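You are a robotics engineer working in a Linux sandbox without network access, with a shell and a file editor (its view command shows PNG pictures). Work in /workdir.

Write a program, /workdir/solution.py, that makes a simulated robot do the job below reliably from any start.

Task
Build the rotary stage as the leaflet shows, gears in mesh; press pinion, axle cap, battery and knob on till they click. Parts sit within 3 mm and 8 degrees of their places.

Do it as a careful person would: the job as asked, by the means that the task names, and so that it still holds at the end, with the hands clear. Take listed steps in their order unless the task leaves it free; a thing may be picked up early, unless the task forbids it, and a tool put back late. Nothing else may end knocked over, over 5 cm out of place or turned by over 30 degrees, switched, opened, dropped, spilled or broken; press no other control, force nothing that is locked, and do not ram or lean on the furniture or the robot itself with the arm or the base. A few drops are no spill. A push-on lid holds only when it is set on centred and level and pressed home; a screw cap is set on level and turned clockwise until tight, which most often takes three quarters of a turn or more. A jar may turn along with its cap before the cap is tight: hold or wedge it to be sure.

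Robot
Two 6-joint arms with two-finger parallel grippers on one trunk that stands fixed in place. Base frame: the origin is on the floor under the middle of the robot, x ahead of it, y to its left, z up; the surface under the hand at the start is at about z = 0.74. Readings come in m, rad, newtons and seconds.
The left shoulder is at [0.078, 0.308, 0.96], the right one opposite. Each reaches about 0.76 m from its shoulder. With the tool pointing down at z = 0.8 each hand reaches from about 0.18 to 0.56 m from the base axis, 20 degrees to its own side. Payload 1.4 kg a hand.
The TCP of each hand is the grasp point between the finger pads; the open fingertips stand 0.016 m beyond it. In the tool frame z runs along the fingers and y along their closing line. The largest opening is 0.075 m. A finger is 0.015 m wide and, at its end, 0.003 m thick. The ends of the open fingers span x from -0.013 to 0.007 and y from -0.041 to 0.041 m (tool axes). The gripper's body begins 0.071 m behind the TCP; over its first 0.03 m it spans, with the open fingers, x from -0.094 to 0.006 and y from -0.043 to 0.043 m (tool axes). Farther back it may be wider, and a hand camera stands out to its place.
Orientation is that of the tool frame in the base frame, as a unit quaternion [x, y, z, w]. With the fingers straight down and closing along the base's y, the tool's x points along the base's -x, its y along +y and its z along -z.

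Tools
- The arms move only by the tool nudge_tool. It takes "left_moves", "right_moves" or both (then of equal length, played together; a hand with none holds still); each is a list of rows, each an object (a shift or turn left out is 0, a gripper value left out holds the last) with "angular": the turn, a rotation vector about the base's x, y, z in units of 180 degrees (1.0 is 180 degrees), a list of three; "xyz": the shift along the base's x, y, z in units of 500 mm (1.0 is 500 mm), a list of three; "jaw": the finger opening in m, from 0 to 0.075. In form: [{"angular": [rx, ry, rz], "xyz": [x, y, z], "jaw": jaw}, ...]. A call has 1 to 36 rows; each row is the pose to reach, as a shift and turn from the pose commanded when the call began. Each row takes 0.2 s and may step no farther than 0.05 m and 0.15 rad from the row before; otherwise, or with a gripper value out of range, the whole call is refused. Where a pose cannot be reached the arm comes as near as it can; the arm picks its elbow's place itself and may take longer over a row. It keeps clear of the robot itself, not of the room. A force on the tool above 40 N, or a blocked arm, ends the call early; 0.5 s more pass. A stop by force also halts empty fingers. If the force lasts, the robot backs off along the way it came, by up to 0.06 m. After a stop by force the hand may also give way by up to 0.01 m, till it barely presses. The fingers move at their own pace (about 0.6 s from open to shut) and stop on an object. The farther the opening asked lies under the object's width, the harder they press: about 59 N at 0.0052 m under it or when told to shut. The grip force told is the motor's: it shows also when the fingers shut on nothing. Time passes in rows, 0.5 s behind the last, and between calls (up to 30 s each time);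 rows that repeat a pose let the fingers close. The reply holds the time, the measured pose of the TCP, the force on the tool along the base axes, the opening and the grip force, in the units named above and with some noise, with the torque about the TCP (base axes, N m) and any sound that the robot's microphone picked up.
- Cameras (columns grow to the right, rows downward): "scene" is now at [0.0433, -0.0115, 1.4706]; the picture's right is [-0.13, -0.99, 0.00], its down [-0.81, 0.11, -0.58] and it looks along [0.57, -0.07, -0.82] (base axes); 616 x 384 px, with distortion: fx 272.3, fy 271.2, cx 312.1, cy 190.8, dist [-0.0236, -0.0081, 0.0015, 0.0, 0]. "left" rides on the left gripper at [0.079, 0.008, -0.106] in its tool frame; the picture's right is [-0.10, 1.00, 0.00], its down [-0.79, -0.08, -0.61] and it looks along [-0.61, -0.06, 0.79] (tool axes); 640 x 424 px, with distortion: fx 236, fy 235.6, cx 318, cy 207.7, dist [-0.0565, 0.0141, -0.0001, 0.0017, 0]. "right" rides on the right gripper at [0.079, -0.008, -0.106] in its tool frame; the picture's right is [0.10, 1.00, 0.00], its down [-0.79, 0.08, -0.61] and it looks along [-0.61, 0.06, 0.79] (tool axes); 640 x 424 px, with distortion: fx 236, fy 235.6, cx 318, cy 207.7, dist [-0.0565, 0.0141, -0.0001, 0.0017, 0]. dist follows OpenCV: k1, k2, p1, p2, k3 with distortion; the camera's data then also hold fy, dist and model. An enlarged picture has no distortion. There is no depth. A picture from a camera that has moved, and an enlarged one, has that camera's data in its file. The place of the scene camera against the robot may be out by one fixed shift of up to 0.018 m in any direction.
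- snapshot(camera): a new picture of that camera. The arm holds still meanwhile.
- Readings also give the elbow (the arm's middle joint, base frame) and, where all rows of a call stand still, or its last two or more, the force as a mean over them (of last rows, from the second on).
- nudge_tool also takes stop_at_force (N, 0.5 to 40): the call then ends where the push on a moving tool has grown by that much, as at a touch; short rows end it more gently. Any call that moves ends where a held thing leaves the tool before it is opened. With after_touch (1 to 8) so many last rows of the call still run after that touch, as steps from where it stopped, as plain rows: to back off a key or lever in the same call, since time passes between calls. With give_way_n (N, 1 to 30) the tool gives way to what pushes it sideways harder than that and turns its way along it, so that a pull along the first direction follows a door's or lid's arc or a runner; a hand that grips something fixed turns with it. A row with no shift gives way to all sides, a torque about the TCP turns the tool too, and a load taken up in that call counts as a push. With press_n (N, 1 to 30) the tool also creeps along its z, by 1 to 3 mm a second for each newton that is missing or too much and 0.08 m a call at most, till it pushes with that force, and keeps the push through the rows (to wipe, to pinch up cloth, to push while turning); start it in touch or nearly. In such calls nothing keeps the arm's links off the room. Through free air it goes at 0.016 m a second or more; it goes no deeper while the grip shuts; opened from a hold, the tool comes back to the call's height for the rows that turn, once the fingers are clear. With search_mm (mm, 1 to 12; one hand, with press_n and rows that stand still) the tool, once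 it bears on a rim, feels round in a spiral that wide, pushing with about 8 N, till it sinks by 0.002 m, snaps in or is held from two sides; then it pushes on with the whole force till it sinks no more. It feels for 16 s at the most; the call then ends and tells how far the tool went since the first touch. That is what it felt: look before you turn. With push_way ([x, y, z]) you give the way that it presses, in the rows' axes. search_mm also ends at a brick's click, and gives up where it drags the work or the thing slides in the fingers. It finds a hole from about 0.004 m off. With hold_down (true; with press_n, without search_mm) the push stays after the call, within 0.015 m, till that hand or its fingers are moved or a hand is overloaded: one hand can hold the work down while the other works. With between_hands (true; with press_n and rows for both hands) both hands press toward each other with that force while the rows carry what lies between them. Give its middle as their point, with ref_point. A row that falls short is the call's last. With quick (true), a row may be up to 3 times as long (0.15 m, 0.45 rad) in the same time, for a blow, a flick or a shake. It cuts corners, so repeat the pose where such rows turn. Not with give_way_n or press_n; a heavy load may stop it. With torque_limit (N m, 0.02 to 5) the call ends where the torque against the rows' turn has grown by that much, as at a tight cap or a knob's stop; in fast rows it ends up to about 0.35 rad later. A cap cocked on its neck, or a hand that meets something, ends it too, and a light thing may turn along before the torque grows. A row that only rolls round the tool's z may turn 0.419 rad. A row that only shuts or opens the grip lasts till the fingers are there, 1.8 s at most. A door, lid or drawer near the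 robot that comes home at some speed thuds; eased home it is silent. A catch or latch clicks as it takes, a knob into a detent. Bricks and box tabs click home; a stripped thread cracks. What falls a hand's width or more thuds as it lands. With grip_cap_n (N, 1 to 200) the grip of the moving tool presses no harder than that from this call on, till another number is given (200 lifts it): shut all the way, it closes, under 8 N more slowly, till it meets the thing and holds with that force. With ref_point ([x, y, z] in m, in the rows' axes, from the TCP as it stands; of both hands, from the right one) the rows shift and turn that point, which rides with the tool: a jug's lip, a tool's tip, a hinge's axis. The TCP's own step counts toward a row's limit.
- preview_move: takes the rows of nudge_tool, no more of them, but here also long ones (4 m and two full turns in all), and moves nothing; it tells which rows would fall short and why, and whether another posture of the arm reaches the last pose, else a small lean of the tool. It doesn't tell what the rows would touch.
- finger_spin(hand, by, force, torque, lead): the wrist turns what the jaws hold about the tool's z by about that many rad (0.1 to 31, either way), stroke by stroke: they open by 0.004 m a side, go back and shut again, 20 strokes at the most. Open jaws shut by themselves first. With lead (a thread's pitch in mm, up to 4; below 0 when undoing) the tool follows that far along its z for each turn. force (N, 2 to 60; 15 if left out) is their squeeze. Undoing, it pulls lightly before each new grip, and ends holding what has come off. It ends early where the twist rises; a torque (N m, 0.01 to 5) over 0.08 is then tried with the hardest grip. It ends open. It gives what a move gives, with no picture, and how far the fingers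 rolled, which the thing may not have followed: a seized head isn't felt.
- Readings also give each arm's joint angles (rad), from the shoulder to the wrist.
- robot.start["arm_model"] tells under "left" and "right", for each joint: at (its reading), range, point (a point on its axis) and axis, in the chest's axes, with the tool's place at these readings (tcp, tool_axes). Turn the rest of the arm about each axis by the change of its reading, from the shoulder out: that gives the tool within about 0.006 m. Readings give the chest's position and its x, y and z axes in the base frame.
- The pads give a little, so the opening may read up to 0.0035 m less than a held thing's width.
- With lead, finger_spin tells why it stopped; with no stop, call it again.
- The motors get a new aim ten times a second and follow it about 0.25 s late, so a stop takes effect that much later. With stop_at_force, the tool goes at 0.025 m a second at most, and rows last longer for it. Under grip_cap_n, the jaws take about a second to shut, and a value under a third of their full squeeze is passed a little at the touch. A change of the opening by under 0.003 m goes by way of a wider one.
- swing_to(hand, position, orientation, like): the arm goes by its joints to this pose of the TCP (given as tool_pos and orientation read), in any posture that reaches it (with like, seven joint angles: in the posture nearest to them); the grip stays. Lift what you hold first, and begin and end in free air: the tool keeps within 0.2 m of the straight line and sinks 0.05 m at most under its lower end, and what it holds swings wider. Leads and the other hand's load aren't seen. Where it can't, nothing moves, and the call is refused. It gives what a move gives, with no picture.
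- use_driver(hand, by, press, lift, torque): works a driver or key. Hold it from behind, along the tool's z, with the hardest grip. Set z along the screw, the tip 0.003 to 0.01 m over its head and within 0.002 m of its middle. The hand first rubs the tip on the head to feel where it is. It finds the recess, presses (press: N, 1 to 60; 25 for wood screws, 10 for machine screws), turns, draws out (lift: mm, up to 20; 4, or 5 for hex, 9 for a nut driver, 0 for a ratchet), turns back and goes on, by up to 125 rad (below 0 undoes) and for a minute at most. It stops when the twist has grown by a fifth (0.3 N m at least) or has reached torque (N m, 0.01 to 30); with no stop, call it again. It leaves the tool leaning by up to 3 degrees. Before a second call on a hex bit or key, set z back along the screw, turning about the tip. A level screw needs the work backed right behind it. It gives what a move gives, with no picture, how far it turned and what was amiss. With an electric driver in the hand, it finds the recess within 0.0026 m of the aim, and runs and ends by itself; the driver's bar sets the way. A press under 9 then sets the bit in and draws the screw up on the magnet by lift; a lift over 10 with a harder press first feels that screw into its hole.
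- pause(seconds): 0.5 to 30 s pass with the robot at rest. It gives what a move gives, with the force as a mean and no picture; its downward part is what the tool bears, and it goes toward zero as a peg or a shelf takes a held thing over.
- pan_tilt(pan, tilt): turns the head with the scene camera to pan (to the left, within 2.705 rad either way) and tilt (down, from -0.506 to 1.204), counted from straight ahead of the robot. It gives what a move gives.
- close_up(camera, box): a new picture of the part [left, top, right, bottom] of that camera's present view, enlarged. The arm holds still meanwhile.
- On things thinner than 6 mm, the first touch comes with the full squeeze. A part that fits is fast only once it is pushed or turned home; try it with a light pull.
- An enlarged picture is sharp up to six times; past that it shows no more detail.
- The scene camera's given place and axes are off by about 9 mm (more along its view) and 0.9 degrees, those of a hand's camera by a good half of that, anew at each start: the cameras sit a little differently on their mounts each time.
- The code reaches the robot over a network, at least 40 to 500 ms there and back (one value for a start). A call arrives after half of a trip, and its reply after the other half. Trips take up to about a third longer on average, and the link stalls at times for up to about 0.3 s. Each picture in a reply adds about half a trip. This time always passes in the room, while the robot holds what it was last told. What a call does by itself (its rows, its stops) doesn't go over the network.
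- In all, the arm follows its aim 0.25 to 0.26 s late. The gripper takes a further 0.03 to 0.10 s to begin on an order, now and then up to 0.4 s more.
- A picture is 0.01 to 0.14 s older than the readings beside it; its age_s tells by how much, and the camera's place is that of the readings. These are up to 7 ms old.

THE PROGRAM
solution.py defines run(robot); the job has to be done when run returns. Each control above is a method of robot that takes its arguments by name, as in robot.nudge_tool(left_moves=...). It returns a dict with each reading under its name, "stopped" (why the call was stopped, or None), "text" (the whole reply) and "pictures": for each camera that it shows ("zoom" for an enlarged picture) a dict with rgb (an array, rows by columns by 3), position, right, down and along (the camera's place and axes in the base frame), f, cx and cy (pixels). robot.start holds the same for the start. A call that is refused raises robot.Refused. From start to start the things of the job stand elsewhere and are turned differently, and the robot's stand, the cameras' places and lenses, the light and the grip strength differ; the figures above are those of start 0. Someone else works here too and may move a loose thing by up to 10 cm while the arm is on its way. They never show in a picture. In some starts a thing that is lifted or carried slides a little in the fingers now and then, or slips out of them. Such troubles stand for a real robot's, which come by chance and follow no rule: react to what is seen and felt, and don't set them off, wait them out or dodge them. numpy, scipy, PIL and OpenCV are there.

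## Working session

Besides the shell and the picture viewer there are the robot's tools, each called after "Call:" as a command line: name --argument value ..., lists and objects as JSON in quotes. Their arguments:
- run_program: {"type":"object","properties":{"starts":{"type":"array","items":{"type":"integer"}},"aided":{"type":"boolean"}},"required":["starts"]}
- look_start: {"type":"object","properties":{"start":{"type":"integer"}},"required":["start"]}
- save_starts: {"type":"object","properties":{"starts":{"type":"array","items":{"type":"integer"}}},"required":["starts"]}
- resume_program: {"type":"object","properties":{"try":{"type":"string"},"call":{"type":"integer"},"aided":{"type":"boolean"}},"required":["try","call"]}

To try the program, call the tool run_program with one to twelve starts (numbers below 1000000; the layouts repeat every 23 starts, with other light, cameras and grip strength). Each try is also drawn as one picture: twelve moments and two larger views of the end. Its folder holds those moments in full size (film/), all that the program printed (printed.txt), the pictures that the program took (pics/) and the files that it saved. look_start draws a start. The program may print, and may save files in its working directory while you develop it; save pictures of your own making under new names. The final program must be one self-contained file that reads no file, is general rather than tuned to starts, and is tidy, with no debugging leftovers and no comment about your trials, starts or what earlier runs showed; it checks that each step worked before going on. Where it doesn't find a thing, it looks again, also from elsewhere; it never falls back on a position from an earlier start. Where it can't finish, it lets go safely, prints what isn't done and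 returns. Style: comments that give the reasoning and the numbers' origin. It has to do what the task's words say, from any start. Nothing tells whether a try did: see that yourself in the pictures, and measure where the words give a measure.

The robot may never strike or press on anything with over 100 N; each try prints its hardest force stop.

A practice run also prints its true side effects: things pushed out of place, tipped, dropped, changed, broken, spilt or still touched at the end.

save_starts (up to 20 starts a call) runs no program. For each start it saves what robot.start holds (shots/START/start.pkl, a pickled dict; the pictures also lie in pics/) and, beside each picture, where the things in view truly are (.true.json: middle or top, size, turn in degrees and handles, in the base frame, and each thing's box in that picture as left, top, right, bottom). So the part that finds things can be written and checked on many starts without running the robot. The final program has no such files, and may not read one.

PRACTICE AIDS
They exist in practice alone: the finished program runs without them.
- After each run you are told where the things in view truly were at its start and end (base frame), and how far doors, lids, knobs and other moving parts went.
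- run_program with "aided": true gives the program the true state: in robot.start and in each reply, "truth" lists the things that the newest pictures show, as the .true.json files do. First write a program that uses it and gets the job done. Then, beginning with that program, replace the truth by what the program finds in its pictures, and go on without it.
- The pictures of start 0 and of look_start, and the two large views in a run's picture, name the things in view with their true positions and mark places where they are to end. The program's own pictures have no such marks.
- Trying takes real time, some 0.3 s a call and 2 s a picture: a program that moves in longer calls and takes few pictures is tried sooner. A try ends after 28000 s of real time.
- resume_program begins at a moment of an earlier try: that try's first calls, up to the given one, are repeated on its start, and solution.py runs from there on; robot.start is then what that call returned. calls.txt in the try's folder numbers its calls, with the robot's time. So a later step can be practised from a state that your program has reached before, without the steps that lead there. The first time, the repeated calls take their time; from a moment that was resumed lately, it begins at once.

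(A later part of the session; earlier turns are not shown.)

```bash
cd /workdir && cat src/c_vision.py
```

```text
# ---------------------------------------------------------------- fitting shapes to pictures

class View:
    """An enlarged picture, which is a plain pinhole picture."""

    def __init__(self, picture):
        self.rgb = picture["rgb"].astype(np.float32)
        self.size = np.array(self.rgb.shape[1::-1])
        self.f, self.centre = picture["f"], np.array([picture["cx"], picture["cy"]])
        self.camera = camera_pose(picture)
        self.blind, self.height_doubt = [], 2.5  # what rides with the camera; how sure its height is (mm)

    def pixels(self, points):
        return self.centre + self.f * points[..., :2] / np.maximum(points[..., 2:], 1.0)

    def rays(self, pixels):
        flat = (np.asarray(pixels, float) - self.centre) / self.f
        return np.concatenate([flat, np.ones(flat.shape[:-1] + (1,))], -1)

    def holds(self, pixels, border):
        return np.all((pixels >= border) & (pixels <= self.size - 1 - border), -1)

    def colours(self, pixels, blur=0.0):
        image = cv2.GaussianBlur(self.rgb, (0, 0), blur) if blur > 0.4 else self.rgb
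        pixels = pixels.astype(np.float32)
        return cv2.remap(image, pixels[..., 0], pixels[..., 1], cv2.INTER_LINEAR, borderMode=cv2.BORDER_REPLICATE)


def camera_pose(picture):
    left, _, right = np.linalg.svd(np.array([picture["right"], picture["down"], picture["along"]]).T)
    return pose(1000 * np.array(picture["position"]), left @ right)


def hidden(points, others):
    """Which points (camera frame) lie behind one of the others, given as (solids, pose) pairs."""
    result = np.zeros(len(points), bool)
    for solids, frame in others:
        back = inverse(frame)
        local = carry(back, points)
        for solid in solids:
            result |= solid.hides(local, back[:3, 3])
    return result


class Edges:
    """The points of a body's edges that a view should show, with their normals in the picture."""

    def __init__(self, view, solids, frame, others=(), step=2.0, border=4):
        rows = np.vstack([solid.edges(inverse(frame)[:3, 3], step) for solid in solids])
        points = carry(frame, rows[:, :3])
        pixels = view.pixels(points)
        along = view.pixels(points + 0.1 * rows[:, 3:6] @ frame[:3, :3].T) - pixels
        out = view.pixels(points + 0.1 * rows[:, 6:9] @ frame[:3, :3].T) - pixels
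        normals = unit(along[:, ::-1] * (1, -1))
        normals *= np.where(np.einsum("ij,ij->i", normals, out) < 0, -1, 1)[:, None]
        # An edge seen nearly end on has no clear direction in the picture.
        keep = (points[:, 2] > 20) & view.holds(pixels, border)
        keep &= np.linalg.norm(along, axis=1) * points[:, 2] / view.f > 0.025
        keep[keep] = ~hidden(points[keep], [(solids, frame), *others])
        self.view, self.keep, self.points, self.depths = view, keep, rows[keep, :3], points[keep, 2]
        self.pixels, self.normals, self.mix = pixels[keep], normals[keep], rows[keep, 9].astype(int)

    def falls(self, pixels, blur):
        """How much each edge's mix falls across it at these pixels (edges x places x 2)."""
        across = self.normals[:, None] * max(1.0, blur)
        change = self.view.colours(pixels - across, blur) - self.view.colours(pixels + across, blur)
        fall = np.einsum("ijk,ik->ij", change, MIX_WEIGHTS[self.mix])
        return np.where((self.mix == MIX_NAMES.index(EITHER))[:, None], np.abs(fall), fall)

    def seek(self, reach):
        """Finds the best edge within reach (pixels) of each point: its offset, and its worth from 0 to 1."""
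        stride = max(0.5, reach / 10)
        offsets = np.arange(-math.ceil(reach / stride) - 1, math.ceil(reach / stride) + 2) * stride
        fall = self.falls(self.pixels[:, None] + offsets[:, None] * self.normals[:, None], max(0.8, stride))
        mid = fall[:, 1:-1]
        peaks = (mid >= fall[:, :-2]) & (mid > fall[:, 2:]) & (mid > FAINTEST)
        merit = peaks * np.sqrt(np.clip(mid, 0, 60)) * np.exp(-0.5 * (offsets[1:-1] / (0.6 * reach)) ** 2)
        row, best = np.arange(len(fall)), merit.argmax(1) + 1
        before, top, after = fall[row, best - 1], fall[row, best], fall[row, best + 1]
        offset = offsets[best] + stride * np.clip(0.5 * (after - before) / np.maximum(2 * top - before - after, 1e-3), -1, 1)
        return offset, (merit.max(1) > 0) * np.clip(top / CLEAR, 0, 1)


FAINTEST, CLEAR = 2.5, 14.0  # grey levels across an edge: just above the grain, and beyond doubt


def doubt(shift, turn, axes=np.eye(3)):
    """The weights of a prior pose from its spreads (mm, degrees), each one number or three along axes."""
    weights = np.zeros((6, 6))
    weights[:3, :3] = axes @ np.diag(np.ones(3) / np.square(turn)) @ axes.T
    weights[3:, 3:] = axes @ np.diag(np.ones(3) / np.square(shift)) @ axes.T
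    return weights


class Fit:
    """The pose in the camera's frame at which a body's edges lie on those of one or more views.

    The prior pose counts with the weights given, for turns about pivot. Each round seeks edges within
    a smaller reach (mm across the line of sight). Afterward, share tells how much of the outline
    was found where it should be, found how many mm of edge that is, and spread how sure the pose is.
    """

    def __init__(self, views, solids, prior, weights, pivot, reaches, others=(), begin=None, step=1.5):
        self.frame = prior if begin is None else begin
        self.share, self.found, self.spread = 0.0, 0.0, np.linalg.inv(weights)
        for reach in reaches:
            marks = [self.gather(view, solids, others, step * max(1.0, reach / 2), reach) for view in views]
            marks = np.vstack(marks)
            if len(marks) < 6:
                self.share = self.found = 0.0
                return
            for narrow in (1.0, 0.7, 0.5, 0.35, 0.35):
                miss = self.improve(marks, prior, weights, pivot, narrow)
            good = (marks[:, 6] > 0.25) & (np.abs(miss) < np.maximum(0.3 * marks[:, 8], 2 * marks[:, 7]))
            self.share, self.found = good.mean(), good.sum() * step * max(1.0, reach / 2)
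            self.marks, self.good = marks, good

    def gather(self, view, solids, others, step, reach):
        """Rows of (point, normal, place of the edge found, worth, noise, reach), as tangents of angles."""
        edges = Edges(view, solids, self.frame, others, step)
        if not len(edges.points):
            return np.zeros((0, 9))
        pixels = max(2.0, reach * view.f / np.median(edges.depths))
        offset, worth = edges.seek(pixels)
        place = np.einsum("ij,ij->i", edges.normals, edges.pixels - view.centre) + offset
        # Neighbouring points share their errors, so noise is per 4 mm of edge: 0.3 pixels and 0.06 mm.
        noise = np.hypot(np.hypot(0.3, 0.04 * pixels) / view.f, 0.06 / edges.depths)
        return np.c_[edges.points, edges.normals, place / view.f, worth, noise * max(1.0, 4 / step) ** 0.5,
                     np.full(len(place), pixels / view.f)]

    def improve(self, marks, prior, weights, pivot, narrow):
        """One Gauss-Newton step, with Tukey's weights against edges of other things."""
        points, normals = carry(self.frame, marks[:, :3]), marks[:, 3:5]
        centre = carry(self.frame @ inverse(prior), pivot)
        place = np.einsum("ij,ij->i", normals, points[:, :2] / points[:, 2:])
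        miss = marks[:, 5] - place
        slope = np.c_[normals, -place] / points[:, 2:]
        jacobian = np.c_[np.radians(np.cross(points - centre, slope)), slope]
        limit = np.maximum(1.5 * narrow * marks[:, 8], 2 * marks[:, 7])
        weight = marks[:, 6] * np.clip(1 - (miss / limit) ** 2, 0, 1) ** 2 / marks[:, 7] ** 2
        off = np.r_[spin_of(self.frame[:3, :3] @ prior[:3, :3].T), centre - pivot]
        self.spread = np.linalg.inv(jacobian.T @ (weight[:, None] * jacobian) + weights)
        change = self.spread @ (jacobian.T @ (weight * miss) - weights @ off)
        self.frame = pose(change[3:]) @ turned(self.frame, change[:3], centre)
        return miss


def sweep(view, solids, frames, reach, others=(), step=3.0, keep=1):
    """Slides each of the trial poses over the picture by up to reach (mm) and gives the best matches."""
    results = []
    for frame in frames:
        edges = Edges(view, solids, frame, others, step)
        if len(edges.points) < 6:
            continue
        depth = np.median(edges.depths)
        stride = max(1.0, reach * view.f / depth / 12)
        grid = np.arange(-12, 13) * stride
        shifts = np.stack(np.meshgrid(grid, grid), -1).reshape(-1, 2)
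        score = np.tanh(edges.falls(edges.pixels[:, None] + shifts, 0.7 * stride) / (1.5 * CLEAR)).mean(0)
        best = score.argmax()
        middle = edges.pixels.mean(0)
        ray, moved = view.rays(middle), view.rays(middle + shifts[best])
        results.append((score[best], pose(depth * (moved - ray)) @ frame))
    return sorted(results, key=lambda result: -result[0])[:keep]
```

```bash
cd /workdir && cat src/d_arm.py src/e_plan.py
```

```text
# ---------------------------------------------------------------- the arms

# From the robot's arm model: each joint's offset from the one before with the arm straight up, its
# axis and its range. Angles count from that upright posture.
UPPER_ARM, FOREARM, WRIST, WRIST_TO_TCP = 264.0, 252.24, 74.0, np.array([44, 0, 166.3])
OFFSETS = [(0, 0, 0), (20, 0, 0), (0, 0, UPPER_ARM), (0, 0, FOREARM), (0, 0, WRIST), (0, 0, 0)]
AXES = np.array([(0, 0, 1), (0, 1, 0), (0, 1, 0), (0, 1, 0), (-1, 0, 0), (0, 0, -1)], float)
LOWEST, HIGHEST = np.array([-120, -88, 0, -74, -88, -118]), np.array([120, 118, 161, 101.8, 88, 118])
SHOULDERS = {"left": (60, 300, 960), "right": (60, -300, 960)}
BENCH = 740.0  # the table's height in the robot's frame, as the robot is told it
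DECK = [Solid(oblong(346, 1000), 800, 858)]  # what the arms stand on, and the gap that they keep to it
DOWN = np.diag([-1.0, 1.0, -1.0])
TIP = np.array([0, 0, 15.8])


def tool_turn(yaw, tilt, roll=0.0):
    """Fingers down and facing yaw, then swung forward by tilt, then rolled about their own line."""
    return spin((0, 0, yaw)) @ spin((0, -tilt, 0)) @ DOWN @ spin((0, 0, roll))


def joint_frames(angles):
    """The frames of the six joints and of the tool, from the shoulder."""
    frames = [np.eye(4)]
    for offset, axis, angle in zip(OFFSETS, AXES, angles):
        frames.append(frames[-1] @ pose(offset, spin(axis * angle)))
    return frames[1:] + [frames[-1] @ pose(WRIST_TO_TCP)]


def joint_angles(tools):
    """The inverse of joint_frames for any number of tool poses. Out of reach, the elbow comes out as 0."""
    turn = tools[..., :3, :3] @ DOWN
    wrist = tools[..., :3, 3] - tools[..., :3, :3] @ WRIST_TO_TCP
    swing = np.arctan2(wrist[..., 1], wrist[..., 0])
    cos, sin = np.cos(swing)[..., None], np.sin(swing)[..., None]
    ahead, aside = cos * turn[..., 0, :] + sin * turn[..., 1, :], cos * turn[..., 1, :] - sin * turn[..., 0, :]
    pitch = np.arctan2(ahead[..., 2], turn[..., 2, 2])
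    out = np.hypot(wrist[..., 0], wrist[..., 1]) - OFFSETS[1][0] + WRIST * np.sin(pitch)
    up = wrist[..., 2] + WRIST * np.cos(pitch)
    elbow = np.arccos(np.clip((out ** 2 + up ** 2 - UPPER_ARM ** 2 - FOREARM ** 2) / (2 * UPPER_ARM * FOREARM), -1, 1))
    lift = np.arctan2(out, up) - np.arctan2(FOREARM * np.sin(elbow), UPPER_ARM + FOREARM * np.cos(elbow))
    return np.degrees(np.stack([swing, lift, elbow, pitch + np.pi - lift - elbow,
                                -np.arcsin(np.clip(aside[..., 2], -1, 1)), np.arctan2(aside[..., 0], aside[..., 1])], -1))


def gravity_levers(angles):
    """How far out the hand hangs from the shoulder, elbow and wrist, in units of 100 mm."""
    frames = joint_frames(angles)
    weight = carry(frames[-1], (-40, 0, -120))
    return np.array([0, *[(weight - frame[:3, 3]) @ toward(angles[0]) for frame in frames[1:4]], 0, 0]) / 100


class Trouble(Exception):
    """A step did not go as it should; the caller decides how to go on."""


class Link:
    """The robot, with its newest readings and what its microphone has picked up."""

    def __init__(self, robot):
        self.robot, self.reply, self.clicks = robot, robot.start, 0

    def act(self, name, **arguments):
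        try:
            self.reply = getattr(self.robot, name)(**arguments)
        except self.robot.Refused as refusal:
            raise Trouble(f"the robot refused {name}: {refusal}") from None
        self.clicks += any(sound in str(self.reply.get("heard")) for sound in ("snap", "click"))
        return self.reply

    def enlarge(self, camera, centre, half_width):
        """A picture of the camera's view around a pixel; the box is kept within the view."""
        size = np.array(self.robot.start["pictures"][camera]["rgb"].shape[1::-1])
        half = np.clip(half_width, size[0] / 12, size[0] / 2) * size / size[0]
        centre = np.clip(centre, half, size - half)
        box = [int(value) for value in (*(centre - half), *(centre + half))]
        return View(self.robot.close_up(camera=camera, box=box)["pictures"]["zoom"])

    def picture(self, camera, frame, points, margin):
        """A picture that holds the points and margin (mm) around them, from a camera at frame."""
        lens, local = self.robot.start["pictures"][camera], carry(inverse(frame), points)
        depths = np.maximum(local[:, 2:], 30)
        pixels, border = lens["f"] * local[:, :2] / depths + (lens["cx"], lens["cy"]), lens["f"] * margin / depths
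        low, high = (pixels - border).min(0), (pixels + border).max(0)
        return self.enlarge(camera, (low + high) / 2, np.max((high - low) * (0.5, 0.78)))


class Hand:
    """One arm, steered by where its tool truly is in the base's frame rather than by its readings.

    The difference is learnt from pictures of the base with a Kalman filter. Its state holds where the
    shoulder stands, each joint's offset and sag, the turn of the camera on its mount, and a local rest
    (backlash and all else) that fades as the hand moves on.
    """

    STAND, OFFSET, SAG, MOUNT, LOCAL = slice(0, 3), slice(3, 9), slice(9, 15), slice(15, 18), slice(18, 24)
    SPREADS = np.array([12, 12, 8] + [2, 3, 3, 3, 3, 3.5] + [0.4] * 6 + [0.5] * 3 + [0.2] * 3 + [1.3] * 3)

    def __init__(self, link, side):
        self.link, self.side, self.shoulder = link, side, pose(UP * (TABLE - BENCH)) @ pose(SHOULDERS[side])
        self.given_mount = inverse(self.reading) @ camera_pose(link.robot.start["pictures"][side])
        self.mount, self.state, self.spread = self.given_mount, np.zeros(24), np.diag(self.SPREADS ** 2)
        self.part, self.held, self.width = None, None, 0  # what the fingers hold, its pose in them, its width
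        self.placed = False  # till the base is found, the robot's own axes stand in for its frame

    def stand(self, robot_frame):
        """Takes the robot's pose in the base's frame, which is only roughly known, and learns anew."""
        self.shoulder, self.placed = robot_frame @ pose(SHOULDERS[self.side]), True
        self.state, self.spread = np.zeros(24), np.diag(self.SPREADS ** 2)

    def told(self, name):
        return np.array(self.link.reply[f"{self.side}_{name}"])

    @property
    def reading(self):
        return pose(1000 * self.told("tool_pos"), Rotation.from_quat(self.told("orientation")).as_matrix())

    @property
    def opening(self):
        return 1000 * float(self.told("grip_width"))

    @property
    def push(self):
        """How hard the tool presses down (N). Upright forces show little of the joints' friction."""
        return float(self.told("ft_force")[2])

    @property
    def tool(self):
        return self.true_pose(self.reading, self.state)

    def true_pose(self, reading, state):
        angles = joint_angles(pose(np.negative(SHOULDERS[self.side])) @ reading)
        angles = angles + state[self.OFFSET] + state[self.SAG] * gravity_levers(angles)
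        tool = pose(state[self.STAND]) @ self.shoulder @ joint_frames(angles)[-1]
        local = state[self.LOCAL]
        return pose(local[3:]) @ turned(tool, local[:3], tool[:3, 3])

    def eye(self, state=None):
        """The camera's pose in the tool's frame."""
        return turned(self.mount, (self.state if state is None else state)[self.MOUNT], TIP)

    def angles_for(self, tools):
        """Near enough the joint readings at which the tool takes these poses."""
        angles = joint_angles(inverse(pose(self.state[self.STAND]) @ self.shoulder) @ tools)
        usual_levers = np.array([0, 4.8, 2.6, 0.3, 0, 0])
        return angles - (self.state[self.OFFSET] + self.state[self.SAG] * usual_levers) * (angles[..., 2:3] > 0)

    def reading_for(self, tool):
        reading = pose(SHOULDERS[self.side]) @ joint_frames(self.angles_for(tool))[-1]
        for _ in range(3):
            reading = reading @ inverse(self.true_pose(reading, self.state)) @ tool
        return reading

    # Moves. They count from the pose that is read rather than from the one last commanded: the
    # friction offset between the two then cancels as long as the joints keep their direction.

    def send(self, readings, jaw=None, **options):
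        """Plays one row for each pose, in calls of 20 rows so that no turn nears half a circle."""
        start = before = self.reading
        for first in range(0, len(readings), 20):
            batch = readings[first:first + 20]
            rows = [{"xyz": ((row[:3, 3] - start[:3, 3]) / 500).tolist(),
                     "angular": (spin_of(row[:3, :3] @ start[:3, :3].T) / 180).tolist(),
                     **({} if jaw is None else {"jaw": float(np.clip(jaw, 0, 75)) / 1000})} for row in batch]
            reply = self.link.act("nudge_tool", **{f"{self.side}_moves": rows}, **options)
            start = batch[-1]
            if reply["stopped"]:
                break
        # The local error keeps for about 100 mm; any move may cross the backlash.
        gone = np.linalg.norm(self.reading[:3, 3] - before[:3, 3]) + 3 * np.linalg.norm(spin_of(inverse(before) @ self.reading))
        kept = np.r_[np.ones(18), np.full(6, math.exp(-gone / 100))]
        self.state, self.spread = kept * self.state, np.outer(kept, kept) * self.spread
        self.spread += np.diag(self.SPREADS ** 2 * np.r_[np.zeros(18), np.maximum(1 - kept[18:] ** 2, 0.3)])
        return reply["stopped"]

    def rows_through(self, readings, stride):
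        """Cuts straight lines through the poses into rows of stride (mm) and 8 degrees at the most."""
        rows, last = [], self.reading
        for goal in readings:
            shift, turn = goal[:3, 3] - last[:3, 3], spin_of(goal[:3, :3] @ last[:3, :3].T)
            count = math.ceil(max(np.linalg.norm(shift) / stride, np.linalg.norm(turn) / 8, 1e-6))
            rows += [pose(last[:3, 3] + shift * k / count, spin(turn * k / count) @ last[:3, :3])
                     for k in range(1, count + 1)]
            last = goal
        return rows

    def move(self, *tools, stride=20, jaw=None, **options):
        """Goes straight through the poses; the last row is held once so that the arm catches up."""
        rows = self.rows_through([self.reading_for(tool) for tool in tools], stride)
        return self.send(rows + rows[-1:], jaw, **options)

    def shift(self, by, **options):
        return self.move(self.within_reach(pose(by) @ self.tool), **options)

    def set_jaw(self, opening):
        self.send([self.reading] * 2, opening)

    def travel(self, goal, height, jaw=None):
        """Rises to height (of the TCP), swings over the goal and comes down on it.

        The swing blends joint angles and corrects the place to an arc about the shoulder, so it
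        neither leaves the arm's reach nor takes the wrist round through its stop. It comes no
        nearer to the leaflet than its ends do.
        """
        start = self.tool
        ends = [self.within_reach(pose(UP * max(0, height - end[2, 3])) @ end) for end in (start, goal)]
        angles = [self.angles_for(end) for end in ends]
        heights = [self.reading_for(end)[2, 3] for end in ends]
        over = []
        for share in np.linspace(0, 1, 2 + int(np.abs(angles[1] - angles[0]).max() / 7))[1:-1]:
            reading = pose(SHOULDERS[self.side]) @ joint_frames(angles[0] + share * (angles[1] - angles[0]))[-1]
            reading[2, 3] = max(reading[2, 3], min(heights))
            beyond = self.true_pose(reading, self.state)[1, 3] - max(start[1, 3], goal[1, 3], 140)
            over.append(pose(-self.shoulder[1, :3] * max(0, beyond) * self.placed) @ reading)
        path = [self.reading_for(ends[0]), *over, self.reading_for(ends[1]), self.reading_for(goal)]
        rows = self.rows_through(path, 30 if self.part else 45)
        if self.send(rows + rows[-1:], jaw):
            raise Trouble(f"the {self.side} arm was stopped on its way: {self.link.reply['stopped']}")

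    def within_reach(self, tool):
        """The pose, drawn in toward the shoulder as far as it takes to keep the elbow bent."""
        inward = unit((self.shoulder[:3, 3] - tool[:3, 3]) * (1, 1, 0))
        for _ in range(40):
            if self.angles_for(tool)[2] > 8:
                break
            tool = pose(2 * inward) @ tool
        return tool

    # Pictures

    def look(self, points, margin):
        """A picture of the points. Its camera pose is the true one, and it notes the reading."""
        view = self.link.picture(self.side, self.tool @ self.eye(), np.atleast_2d(points), margin)
        view.reading = view.camera @ inverse(self.given_mount)
        view.camera, view.blind = self.true_pose(view.reading, self.state) @ self.eye(), self.in_the_way()
        return view

    def in_the_way(self, margin=1.5, load=True):
        """The fingers and their load, as things that hide others from the hand's camera."""
        frame = inverse(self.eye())
        things = [(fingers(self.opening, margin=margin), frame)]
        return things + ([(self.part.kind.solids, frame @ self.held)] if self.part and load else [])

    def find_fingers(self):
        """Finds where the camera truly sits. The gap between the open fingers gives its distance."""
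        view, prior, solids = self.look(carry(self.tool, TIP), 62), inverse(self.given_mount), fingers(self.opening, DARK)
        trials = [pose(prior[:3, 3] * more) @ prior for more in np.arange(-0.1, 0.11, 0.025)]
        fit = max((Fit([view], solids, prior, doubt(6, 0.1), carry(prior, TIP), (3, 2, 1, 0.7, 0.5), begin=begin, step=0.5)
                   for _, begin in sweep(view, solids, trials, 12, step=1.0, keep=2)), key=lambda fit: fit.share)
        if fit.share < 0.45:
            raise Trouble(f"the {self.side} camera doesn't show its fingers clearly")
        self.mount = inverse(fit.frame)

    def check_grip(self):
        """The opening reads up to 3.5 mm under a held part's width; empty fingers shut further."""
        if not self.width - 5 < self.opening < self.width + 3:
            raise Trouble(f"the {self.part.kind.name} is not in the fingers as it should be")

    def see_load(self):
        """Measures how the part sits in the fingers. If it isn't as gripped, it may have slid down or swung."""
        self.check_grip()
        kind, tool = self.part.kind, inverse(self.eye())
        size, others = max(kind.radius, kind.height / 2), self.in_the_way(1.0, load=False)

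        def fit_from(held, shift, turn):
            return Fit([view], kind.solids, tool @ held, doubt(shift, turn, tool[:3, :3]), carry(tool, 8 * UP),
                       (3, 2, 1.2, 0.7, 0.5), others, step=0.7)

        view = self.look(carry(self.tool @ self.held, kind.middle), size + 9)
        fit = fit_from(self.held, (2, 1, 2), (1, 2, 2) if kind.period else (0.7, 1.2, 0.7))
        if fit.share < 0.8:
            view = self.look(carry(self.tool @ self.held, kind.middle) - 8 * UP, size + 18)
            down, fit = -self.tool[2, :3], fit_from(self.held, (2, 1, 2), (1, 2, 2))
            trials = [tool @ turned(pose(down * drop) @ self.held, (0, angle, 0), 8 * UP)
                      for drop in range(0, 25, 4) for angle in range(-24, 25, 8)]
            for _, begin in sweep(view, kind.solids, trials, 5, others, 1.0, keep=5):
                other = fit_from(self.eye() @ begin, (4, 1, 4), (1, 5, 2))
                fit = other if other.share > fit.share + 0.08 else fit
        held = self.eye() @ fit.frame
        note("  load", f"{fit.share:.2f}", "slid", held[:3, 3] - self.held[:3, 3], "turn", spin_of(held[:3, :3] @ self.held[:3, :3].T))  #DBG
        if fit.share < 0.6:
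            raise Trouble(f"the {self.side} camera doesn't show the {kind.name} in the fingers")
        self.held = held

    def find_base(self, view, things, pivot, learn=True):
        """Fits the base to a picture and gives the tool's true pose. Things (in the base's frame) hide it.

        An arm that presses on something bends by 0.25 mm a newton, and nothing is learnt from that.
        """
        def seen(state):
            return inverse(self.true_pose(view.reading, state) @ self.eye(state))

        def apart(frame, other):
            return np.r_[spin_of(frame[:3, :3] @ other[:3, :3].T), carry(frame, pivot) - carry(other, pivot)]

        def slopes(state):
            return np.array([apart(seen(state + 0.01 * step), seen(state)) for step in np.eye(24)]).T / 0.01

        prior, slope = seen(self.state), slopes(self.state)
        expected = slope @ self.spread @ slope.T + (0 if learn else np.diag([0.5] * 3 + [3] * 3) ** 2)
        others = view.blind + [(solids, prior @ frame) for solids, frame in things]

        def fit_from(begin, reaches):
            return Fit([view], BASE, prior, np.linalg.inv(expected), carry(prior, pivot), reaches, others, begin)

        fit = fit_from(prior, (5, 3, 1.5, 0.8))
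        if fit.share < 0.75:
            # A wrist that is off by up to 10 degrees turns the picture; the other errors mostly shift it.
            tool = inverse(self.eye())
            trials = [turned(prior, tool[:3, 2] * roll, tool[:3, 3]) for roll in range(-10, 11, 2)]
            fits = [fit_from(begin, (10, 6, 4, 3, 1.5, 0.8)) for _, begin in sweep(view, BASE, trials, 35, others, keep=4)]
            fit = max(fits + [fit], key=lambda fit: fit.share)
        if fit.share < 0.6 or fit.found < 80:
            raise Trouble(f"the {self.side} camera doesn't find the base")
        if learn:
            state = self.state
            for _ in range(3):
                slope = slopes(state)
                expected = slope @ self.spread @ slope.T
                gain = self.spread @ slope.T @ np.linalg.inv(expected)
                state = self.state + gain @ (apart(fit.frame, seen(state)) + slope @ (state - self.state))
            self.state, self.spread = state, self.spread - gain @ (expected - fit.spread) @ gain.T
        view.camera = inverse(fit.frame)
        return view.camera @ inverse(self.eye())


# ---------------------------------------------------------------- choosing hand and grip

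TILTS = (-20, -10, 0, 10, 20, 27, 33, 38, 42, 46, 50, 54)
IMPOSSIBLE = 1e3
PICK_ROOM, RELEASE_ROOM = 14, 6  # how much wider than the part the fingers stand (mm)


def gripper_points(opening):
    """Points on the outside of fingers, body and camera in the tool's frame, some 5 mm apart below."""
    rings = np.vstack([np.linspace(FINGER[0], FINGER[1], 7), np.linspace(FINGER[1], FINGER[2], 7)[1:]])
    skin = np.vstack([np.linspace(rings[:, k], rings[:, k + 1], count, endpoint=False).reshape(-1, 3)
                      for k, count in enumerate((2, 5, 2))] + [rings[:, 3]]) + (0, opening / 2, 0)
    body = [(x, y, z) for y in np.linspace(-50, 50, 9) for x, z in
            [(8, -104), (8, -83), *[(x, -62) for x in np.linspace(-94, 8, 8)]]]
    case = np.array([(62, -119), (96, -93), (110, -111), (76, -137)])  # 42 x 42 x 23 mm, behind the lens
    camera = [(x, y, z) for y in (-21, -7, 7, 21) for k in range(3) for x, z in np.linspace(case[k], case[k + 1], 4)]
    stalk = np.linspace((8, 0, -102), (62, 0, -102), 6)
    return np.vstack([skin, skin * (1, -1, 1), body, camera, stalk])


class Relief:
    """The heights of everything around a place, on a 1 mm grid, and of the same grown by margins."""

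    MARGINS, HALF = (1, 2, 4, 6, 9), 220

    def __init__(self, things, around):
        self.corner = np.round(around[:2]) - self.HALF
        heights = np.full((2 * self.HALF, 2 * self.HALF), TABLE, np.float32)
        blocks = []
        for solids, frame in things:
            for solid in solids:
                corners = carry(frame, solid.corners)
                outline = corners[:solid.count] if lean(frame) < 3 else corners[ConvexHull(corners[:, :2], qhull_options="QJ").vertices]
                blocks.append((corners[:, 2].max(), np.round(outline[:, :2] - self.corner).astype(np.int32)))
        for top, outline in sorted(blocks, key=lambda block: block[0]):
            cv2.fillPoly(heights, [outline], float(top))
        # The leaflet's easel: it leans back from a line 250 mm behind the middle of the base.
        x, y = np.meshgrid(*(self.corner[:, None] + np.arange(2 * self.HALF)))
        heights = np.maximum(heights, np.where(np.abs(x) < 250, 1.5 * (y - 250), TABLE)).astype(np.float32)
        self.grown = [cv2.dilate(heights, cv2.getStructuringElement(cv2.MORPH_ELLIPSE, (2 * margin + 1,) * 2))
                      for margin in self.MARGINS]

    def clearance(self, tools, opening):
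        """The least gap (mm) at each tool pose. Fingertips may come right down on what is below them."""
        local = gripper_points(opening)
        points = (local @ tools[:, :3, :3].transpose(0, 2, 1) + tools[:, None, :3, 3]).astype(np.float32)
        cells = np.clip(np.round(points[..., :2] - self.corner).astype(int), 0, 2 * self.HALF - 1)
        cells, ease = cells[..., 1] * 2 * self.HALF + cells[..., 0], np.where(local[:, 2] > -5, 30, 1)
        gaps = [np.minimum(margin, (points[..., 2] - grown.ravel()[cells] + 0.5) * ease)
                for margin, grown in zip(self.MARGINS, self.grown)]
        return np.max(gaps, 0).min(1)


def grip_pose(facing, tilt, low, flat):
    """The tool's pose in a part's frame with the lowest corner of the fingertips at height low.

    The part's axis runs through the middle of upright pads, and ever nearer to that corner the more
    they lean, so that the pads bear on it as far down as they can. On flat sides the whole
    overlap bears, so there leaning pads reach on past the axis.
    """
    turn = tool_turn(facing, tilt)
    corner = turn @ FINGER[0, 0 if tilt >= 0 else 3]
    ahead = flat * max(0, tilt) / 8 - math.copysign(5 - abs(tilt) / 12, tilt)
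    return pose(UP * low - corner + toward(facing) * ahead, turn)


def effort(hand, tools, openings, relief):
    """How awkward each tool pose is, from the arm's posture and the room around the hand."""
    cost = np.zeros(len(tools))
    for rise, least_bend in ((0, 13), (35, 8)):
        angles = hand.angles_for(pose(UP * rise) @ tools)
        slack = np.delete(np.minimum(angles - LOWEST, HIGHEST - angles), 2, 1).min(1)
        cost += np.where((angles[:, 2] < least_bend) | (angles[:, 2] > 150) | (slack < 3), IMPOSSIBLE,
                         (np.maximum(0, 42 - angles[:, 2]) / 16) ** 2 / 2 + (np.maximum(0, 14 - slack) / 8) ** 2 / 2)
    for opening in np.unique(openings):
        chosen = (cost < IMPOSSIBLE) & (openings == opening)
        if chosen.any():
            gap = relief.clearance(tools[chosen], opening)
            cost[chosen] += np.where(gap < 1, IMPOSSIBLE, ((9 - gap) / 4) ** 2)
    return cost


class Move:
    """One hand taking a part from where it is to a goal, with the tool's pose in the part's frame."""

    def __init__(self, cost, hand, grip, width, goal):
        self.cost, self.hand, self.grip, self.width, self.goal = cost, hand, grip, width, goal


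class Planner:
    """Weighs every grip on a part of one kind, for both hands, among the things given."""

    def __init__(self, hands, kind, things, failed=()):
        self.hands, self.kind, self.things, self.failed = hands, kind, things, failed
        choices = list(itertools.product(TILTS, kind.lows, kind.grips))
        self.shape = (len(TILTS) * len(kind.lows), len(kind.grips))
        self.grips = np.array([grip_pose(facing, tilt, low, kind.period == 180) for tilt, low, (facing, _) in choices])
        self.widths = np.array([width for _, _, (_, width) in choices], float)
        self.facings = np.array([facing for facing, _ in kind.grips])
        # Nearly upright fingers bear best on a part and give the camera its best view.
        self.liking = np.array([((tilt - 8) / 35) ** 2 + 0.1 * kind.lows.index(low) for tilt, low, _ in choices])
        turns = self.facings[:, None] - self.facings
        self.alike = (np.abs(wrap(turns, kind.period)) < 1e-6) if kind.period else np.ones(turns.shape, bool)

    def costs(self, frame, room, more=()):
        relief, tools = Relief([*self.things, *more], frame[:3, 3]), frame @ self.grips
        costs = [effort(hand, tools, self.widths + room, relief) + self.liking / 2 for hand in self.hands]
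        for hand, tool in self.failed:
            # Where a hand has failed, it had better come in turned by 25 degrees or more.
            if np.linalg.norm(tool[:2, 3] - frame[:2, 3]) < 45:
                apart = np.linalg.norm(tools[:, :3, :3] - tool[:3, :3], axis=(1, 2))
                costs[self.hands.index(hand)] += 2 * np.exp(-(apart / 0.5) ** 2)
        return [cost.reshape(self.shape) for cost in costs]

    def best(self, picking, placing, goal):
        """The cheapest pair of a grip and a twin of it that the part's symmetry allows at the goal."""
        total = np.array(picking)[..., None] + np.array(placing)[..., None, :] + np.where(self.alike, 0, IMPOSSIBLE)
        side, posture, first, second = np.unravel_index(total.argmin(), total.shape)
        index = np.ravel_multi_index((posture, first), self.shape)
        turn = upright(0, 0, 0, self.facings[second] - self.facings[first])
        return Move(total.min(), self.hands[side], self.grips[index], self.widths[index], goal @ turn)

    def free_spots(self):
        """Places on the table in a ring about the base, where the kit is laid out, with room all round."""
        relief, room = Relief(self.things, np.zeros(3)), self.kind.radius + 14
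        for x, y in itertools.product(range(-180, 181, 30), range(-165, 166, 30)):
            cells = np.round(np.vstack([circle(room * share, (x, y), 16) for share in (0.3, 0.65, 1)]) - relief.corner)
            cells = np.clip(cells, 0, 2 * relief.HALF - 1).astype(int)
            if relief.grown[-1][cells[:, 1], cells[:, 0]].max() <= TABLE:
                yield x, y

    def first_move(self, frame, goal, beneath=()):
        """The move to the goal, or where that is awkward, to a spot from which a new grip is easier."""
        picking, placing = self.costs(frame, PICK_ROOM, beneath), self.costs(goal, RELEASE_ROOM)
        move = self.best(picking, placing, goal)
        least = np.min(picking) + np.min(placing) + DETOUR
        if move.cost <= least or beneath or least >= IMPOSSIBLE:
            return move
        # Spots within easy reach of both arms come first.
        shoulders = np.array([hand.shoulder[:2, 3] for hand in self.hands])
        spots = sorted(self.free_spots(), key=lambda spot: np.linalg.norm(shoulders - spot, axis=1).max())
        yaws = range(0, 180, 30) if self.kind.period == 180 else [heading(frame[:3, 0])]
        for tried, spot in enumerate(spots[:8] + spots[8::5]):
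            for yaw in yaws:
                halt = upright(*spot, TABLE, yaw)
                passing = self.costs(halt, PICK_ROOM)
                first = self.best(picking, passing, halt)
                first.cost += self.best(passing, placing, goal).cost + DETOUR
                move = min(move, first, key=lambda move: move.cost)
            if move.cost < least + 0.5 + 0.2 * tried:
                break
        return move


DETOUR = 2.0  # the cost of setting a part down and gripping it anew
```

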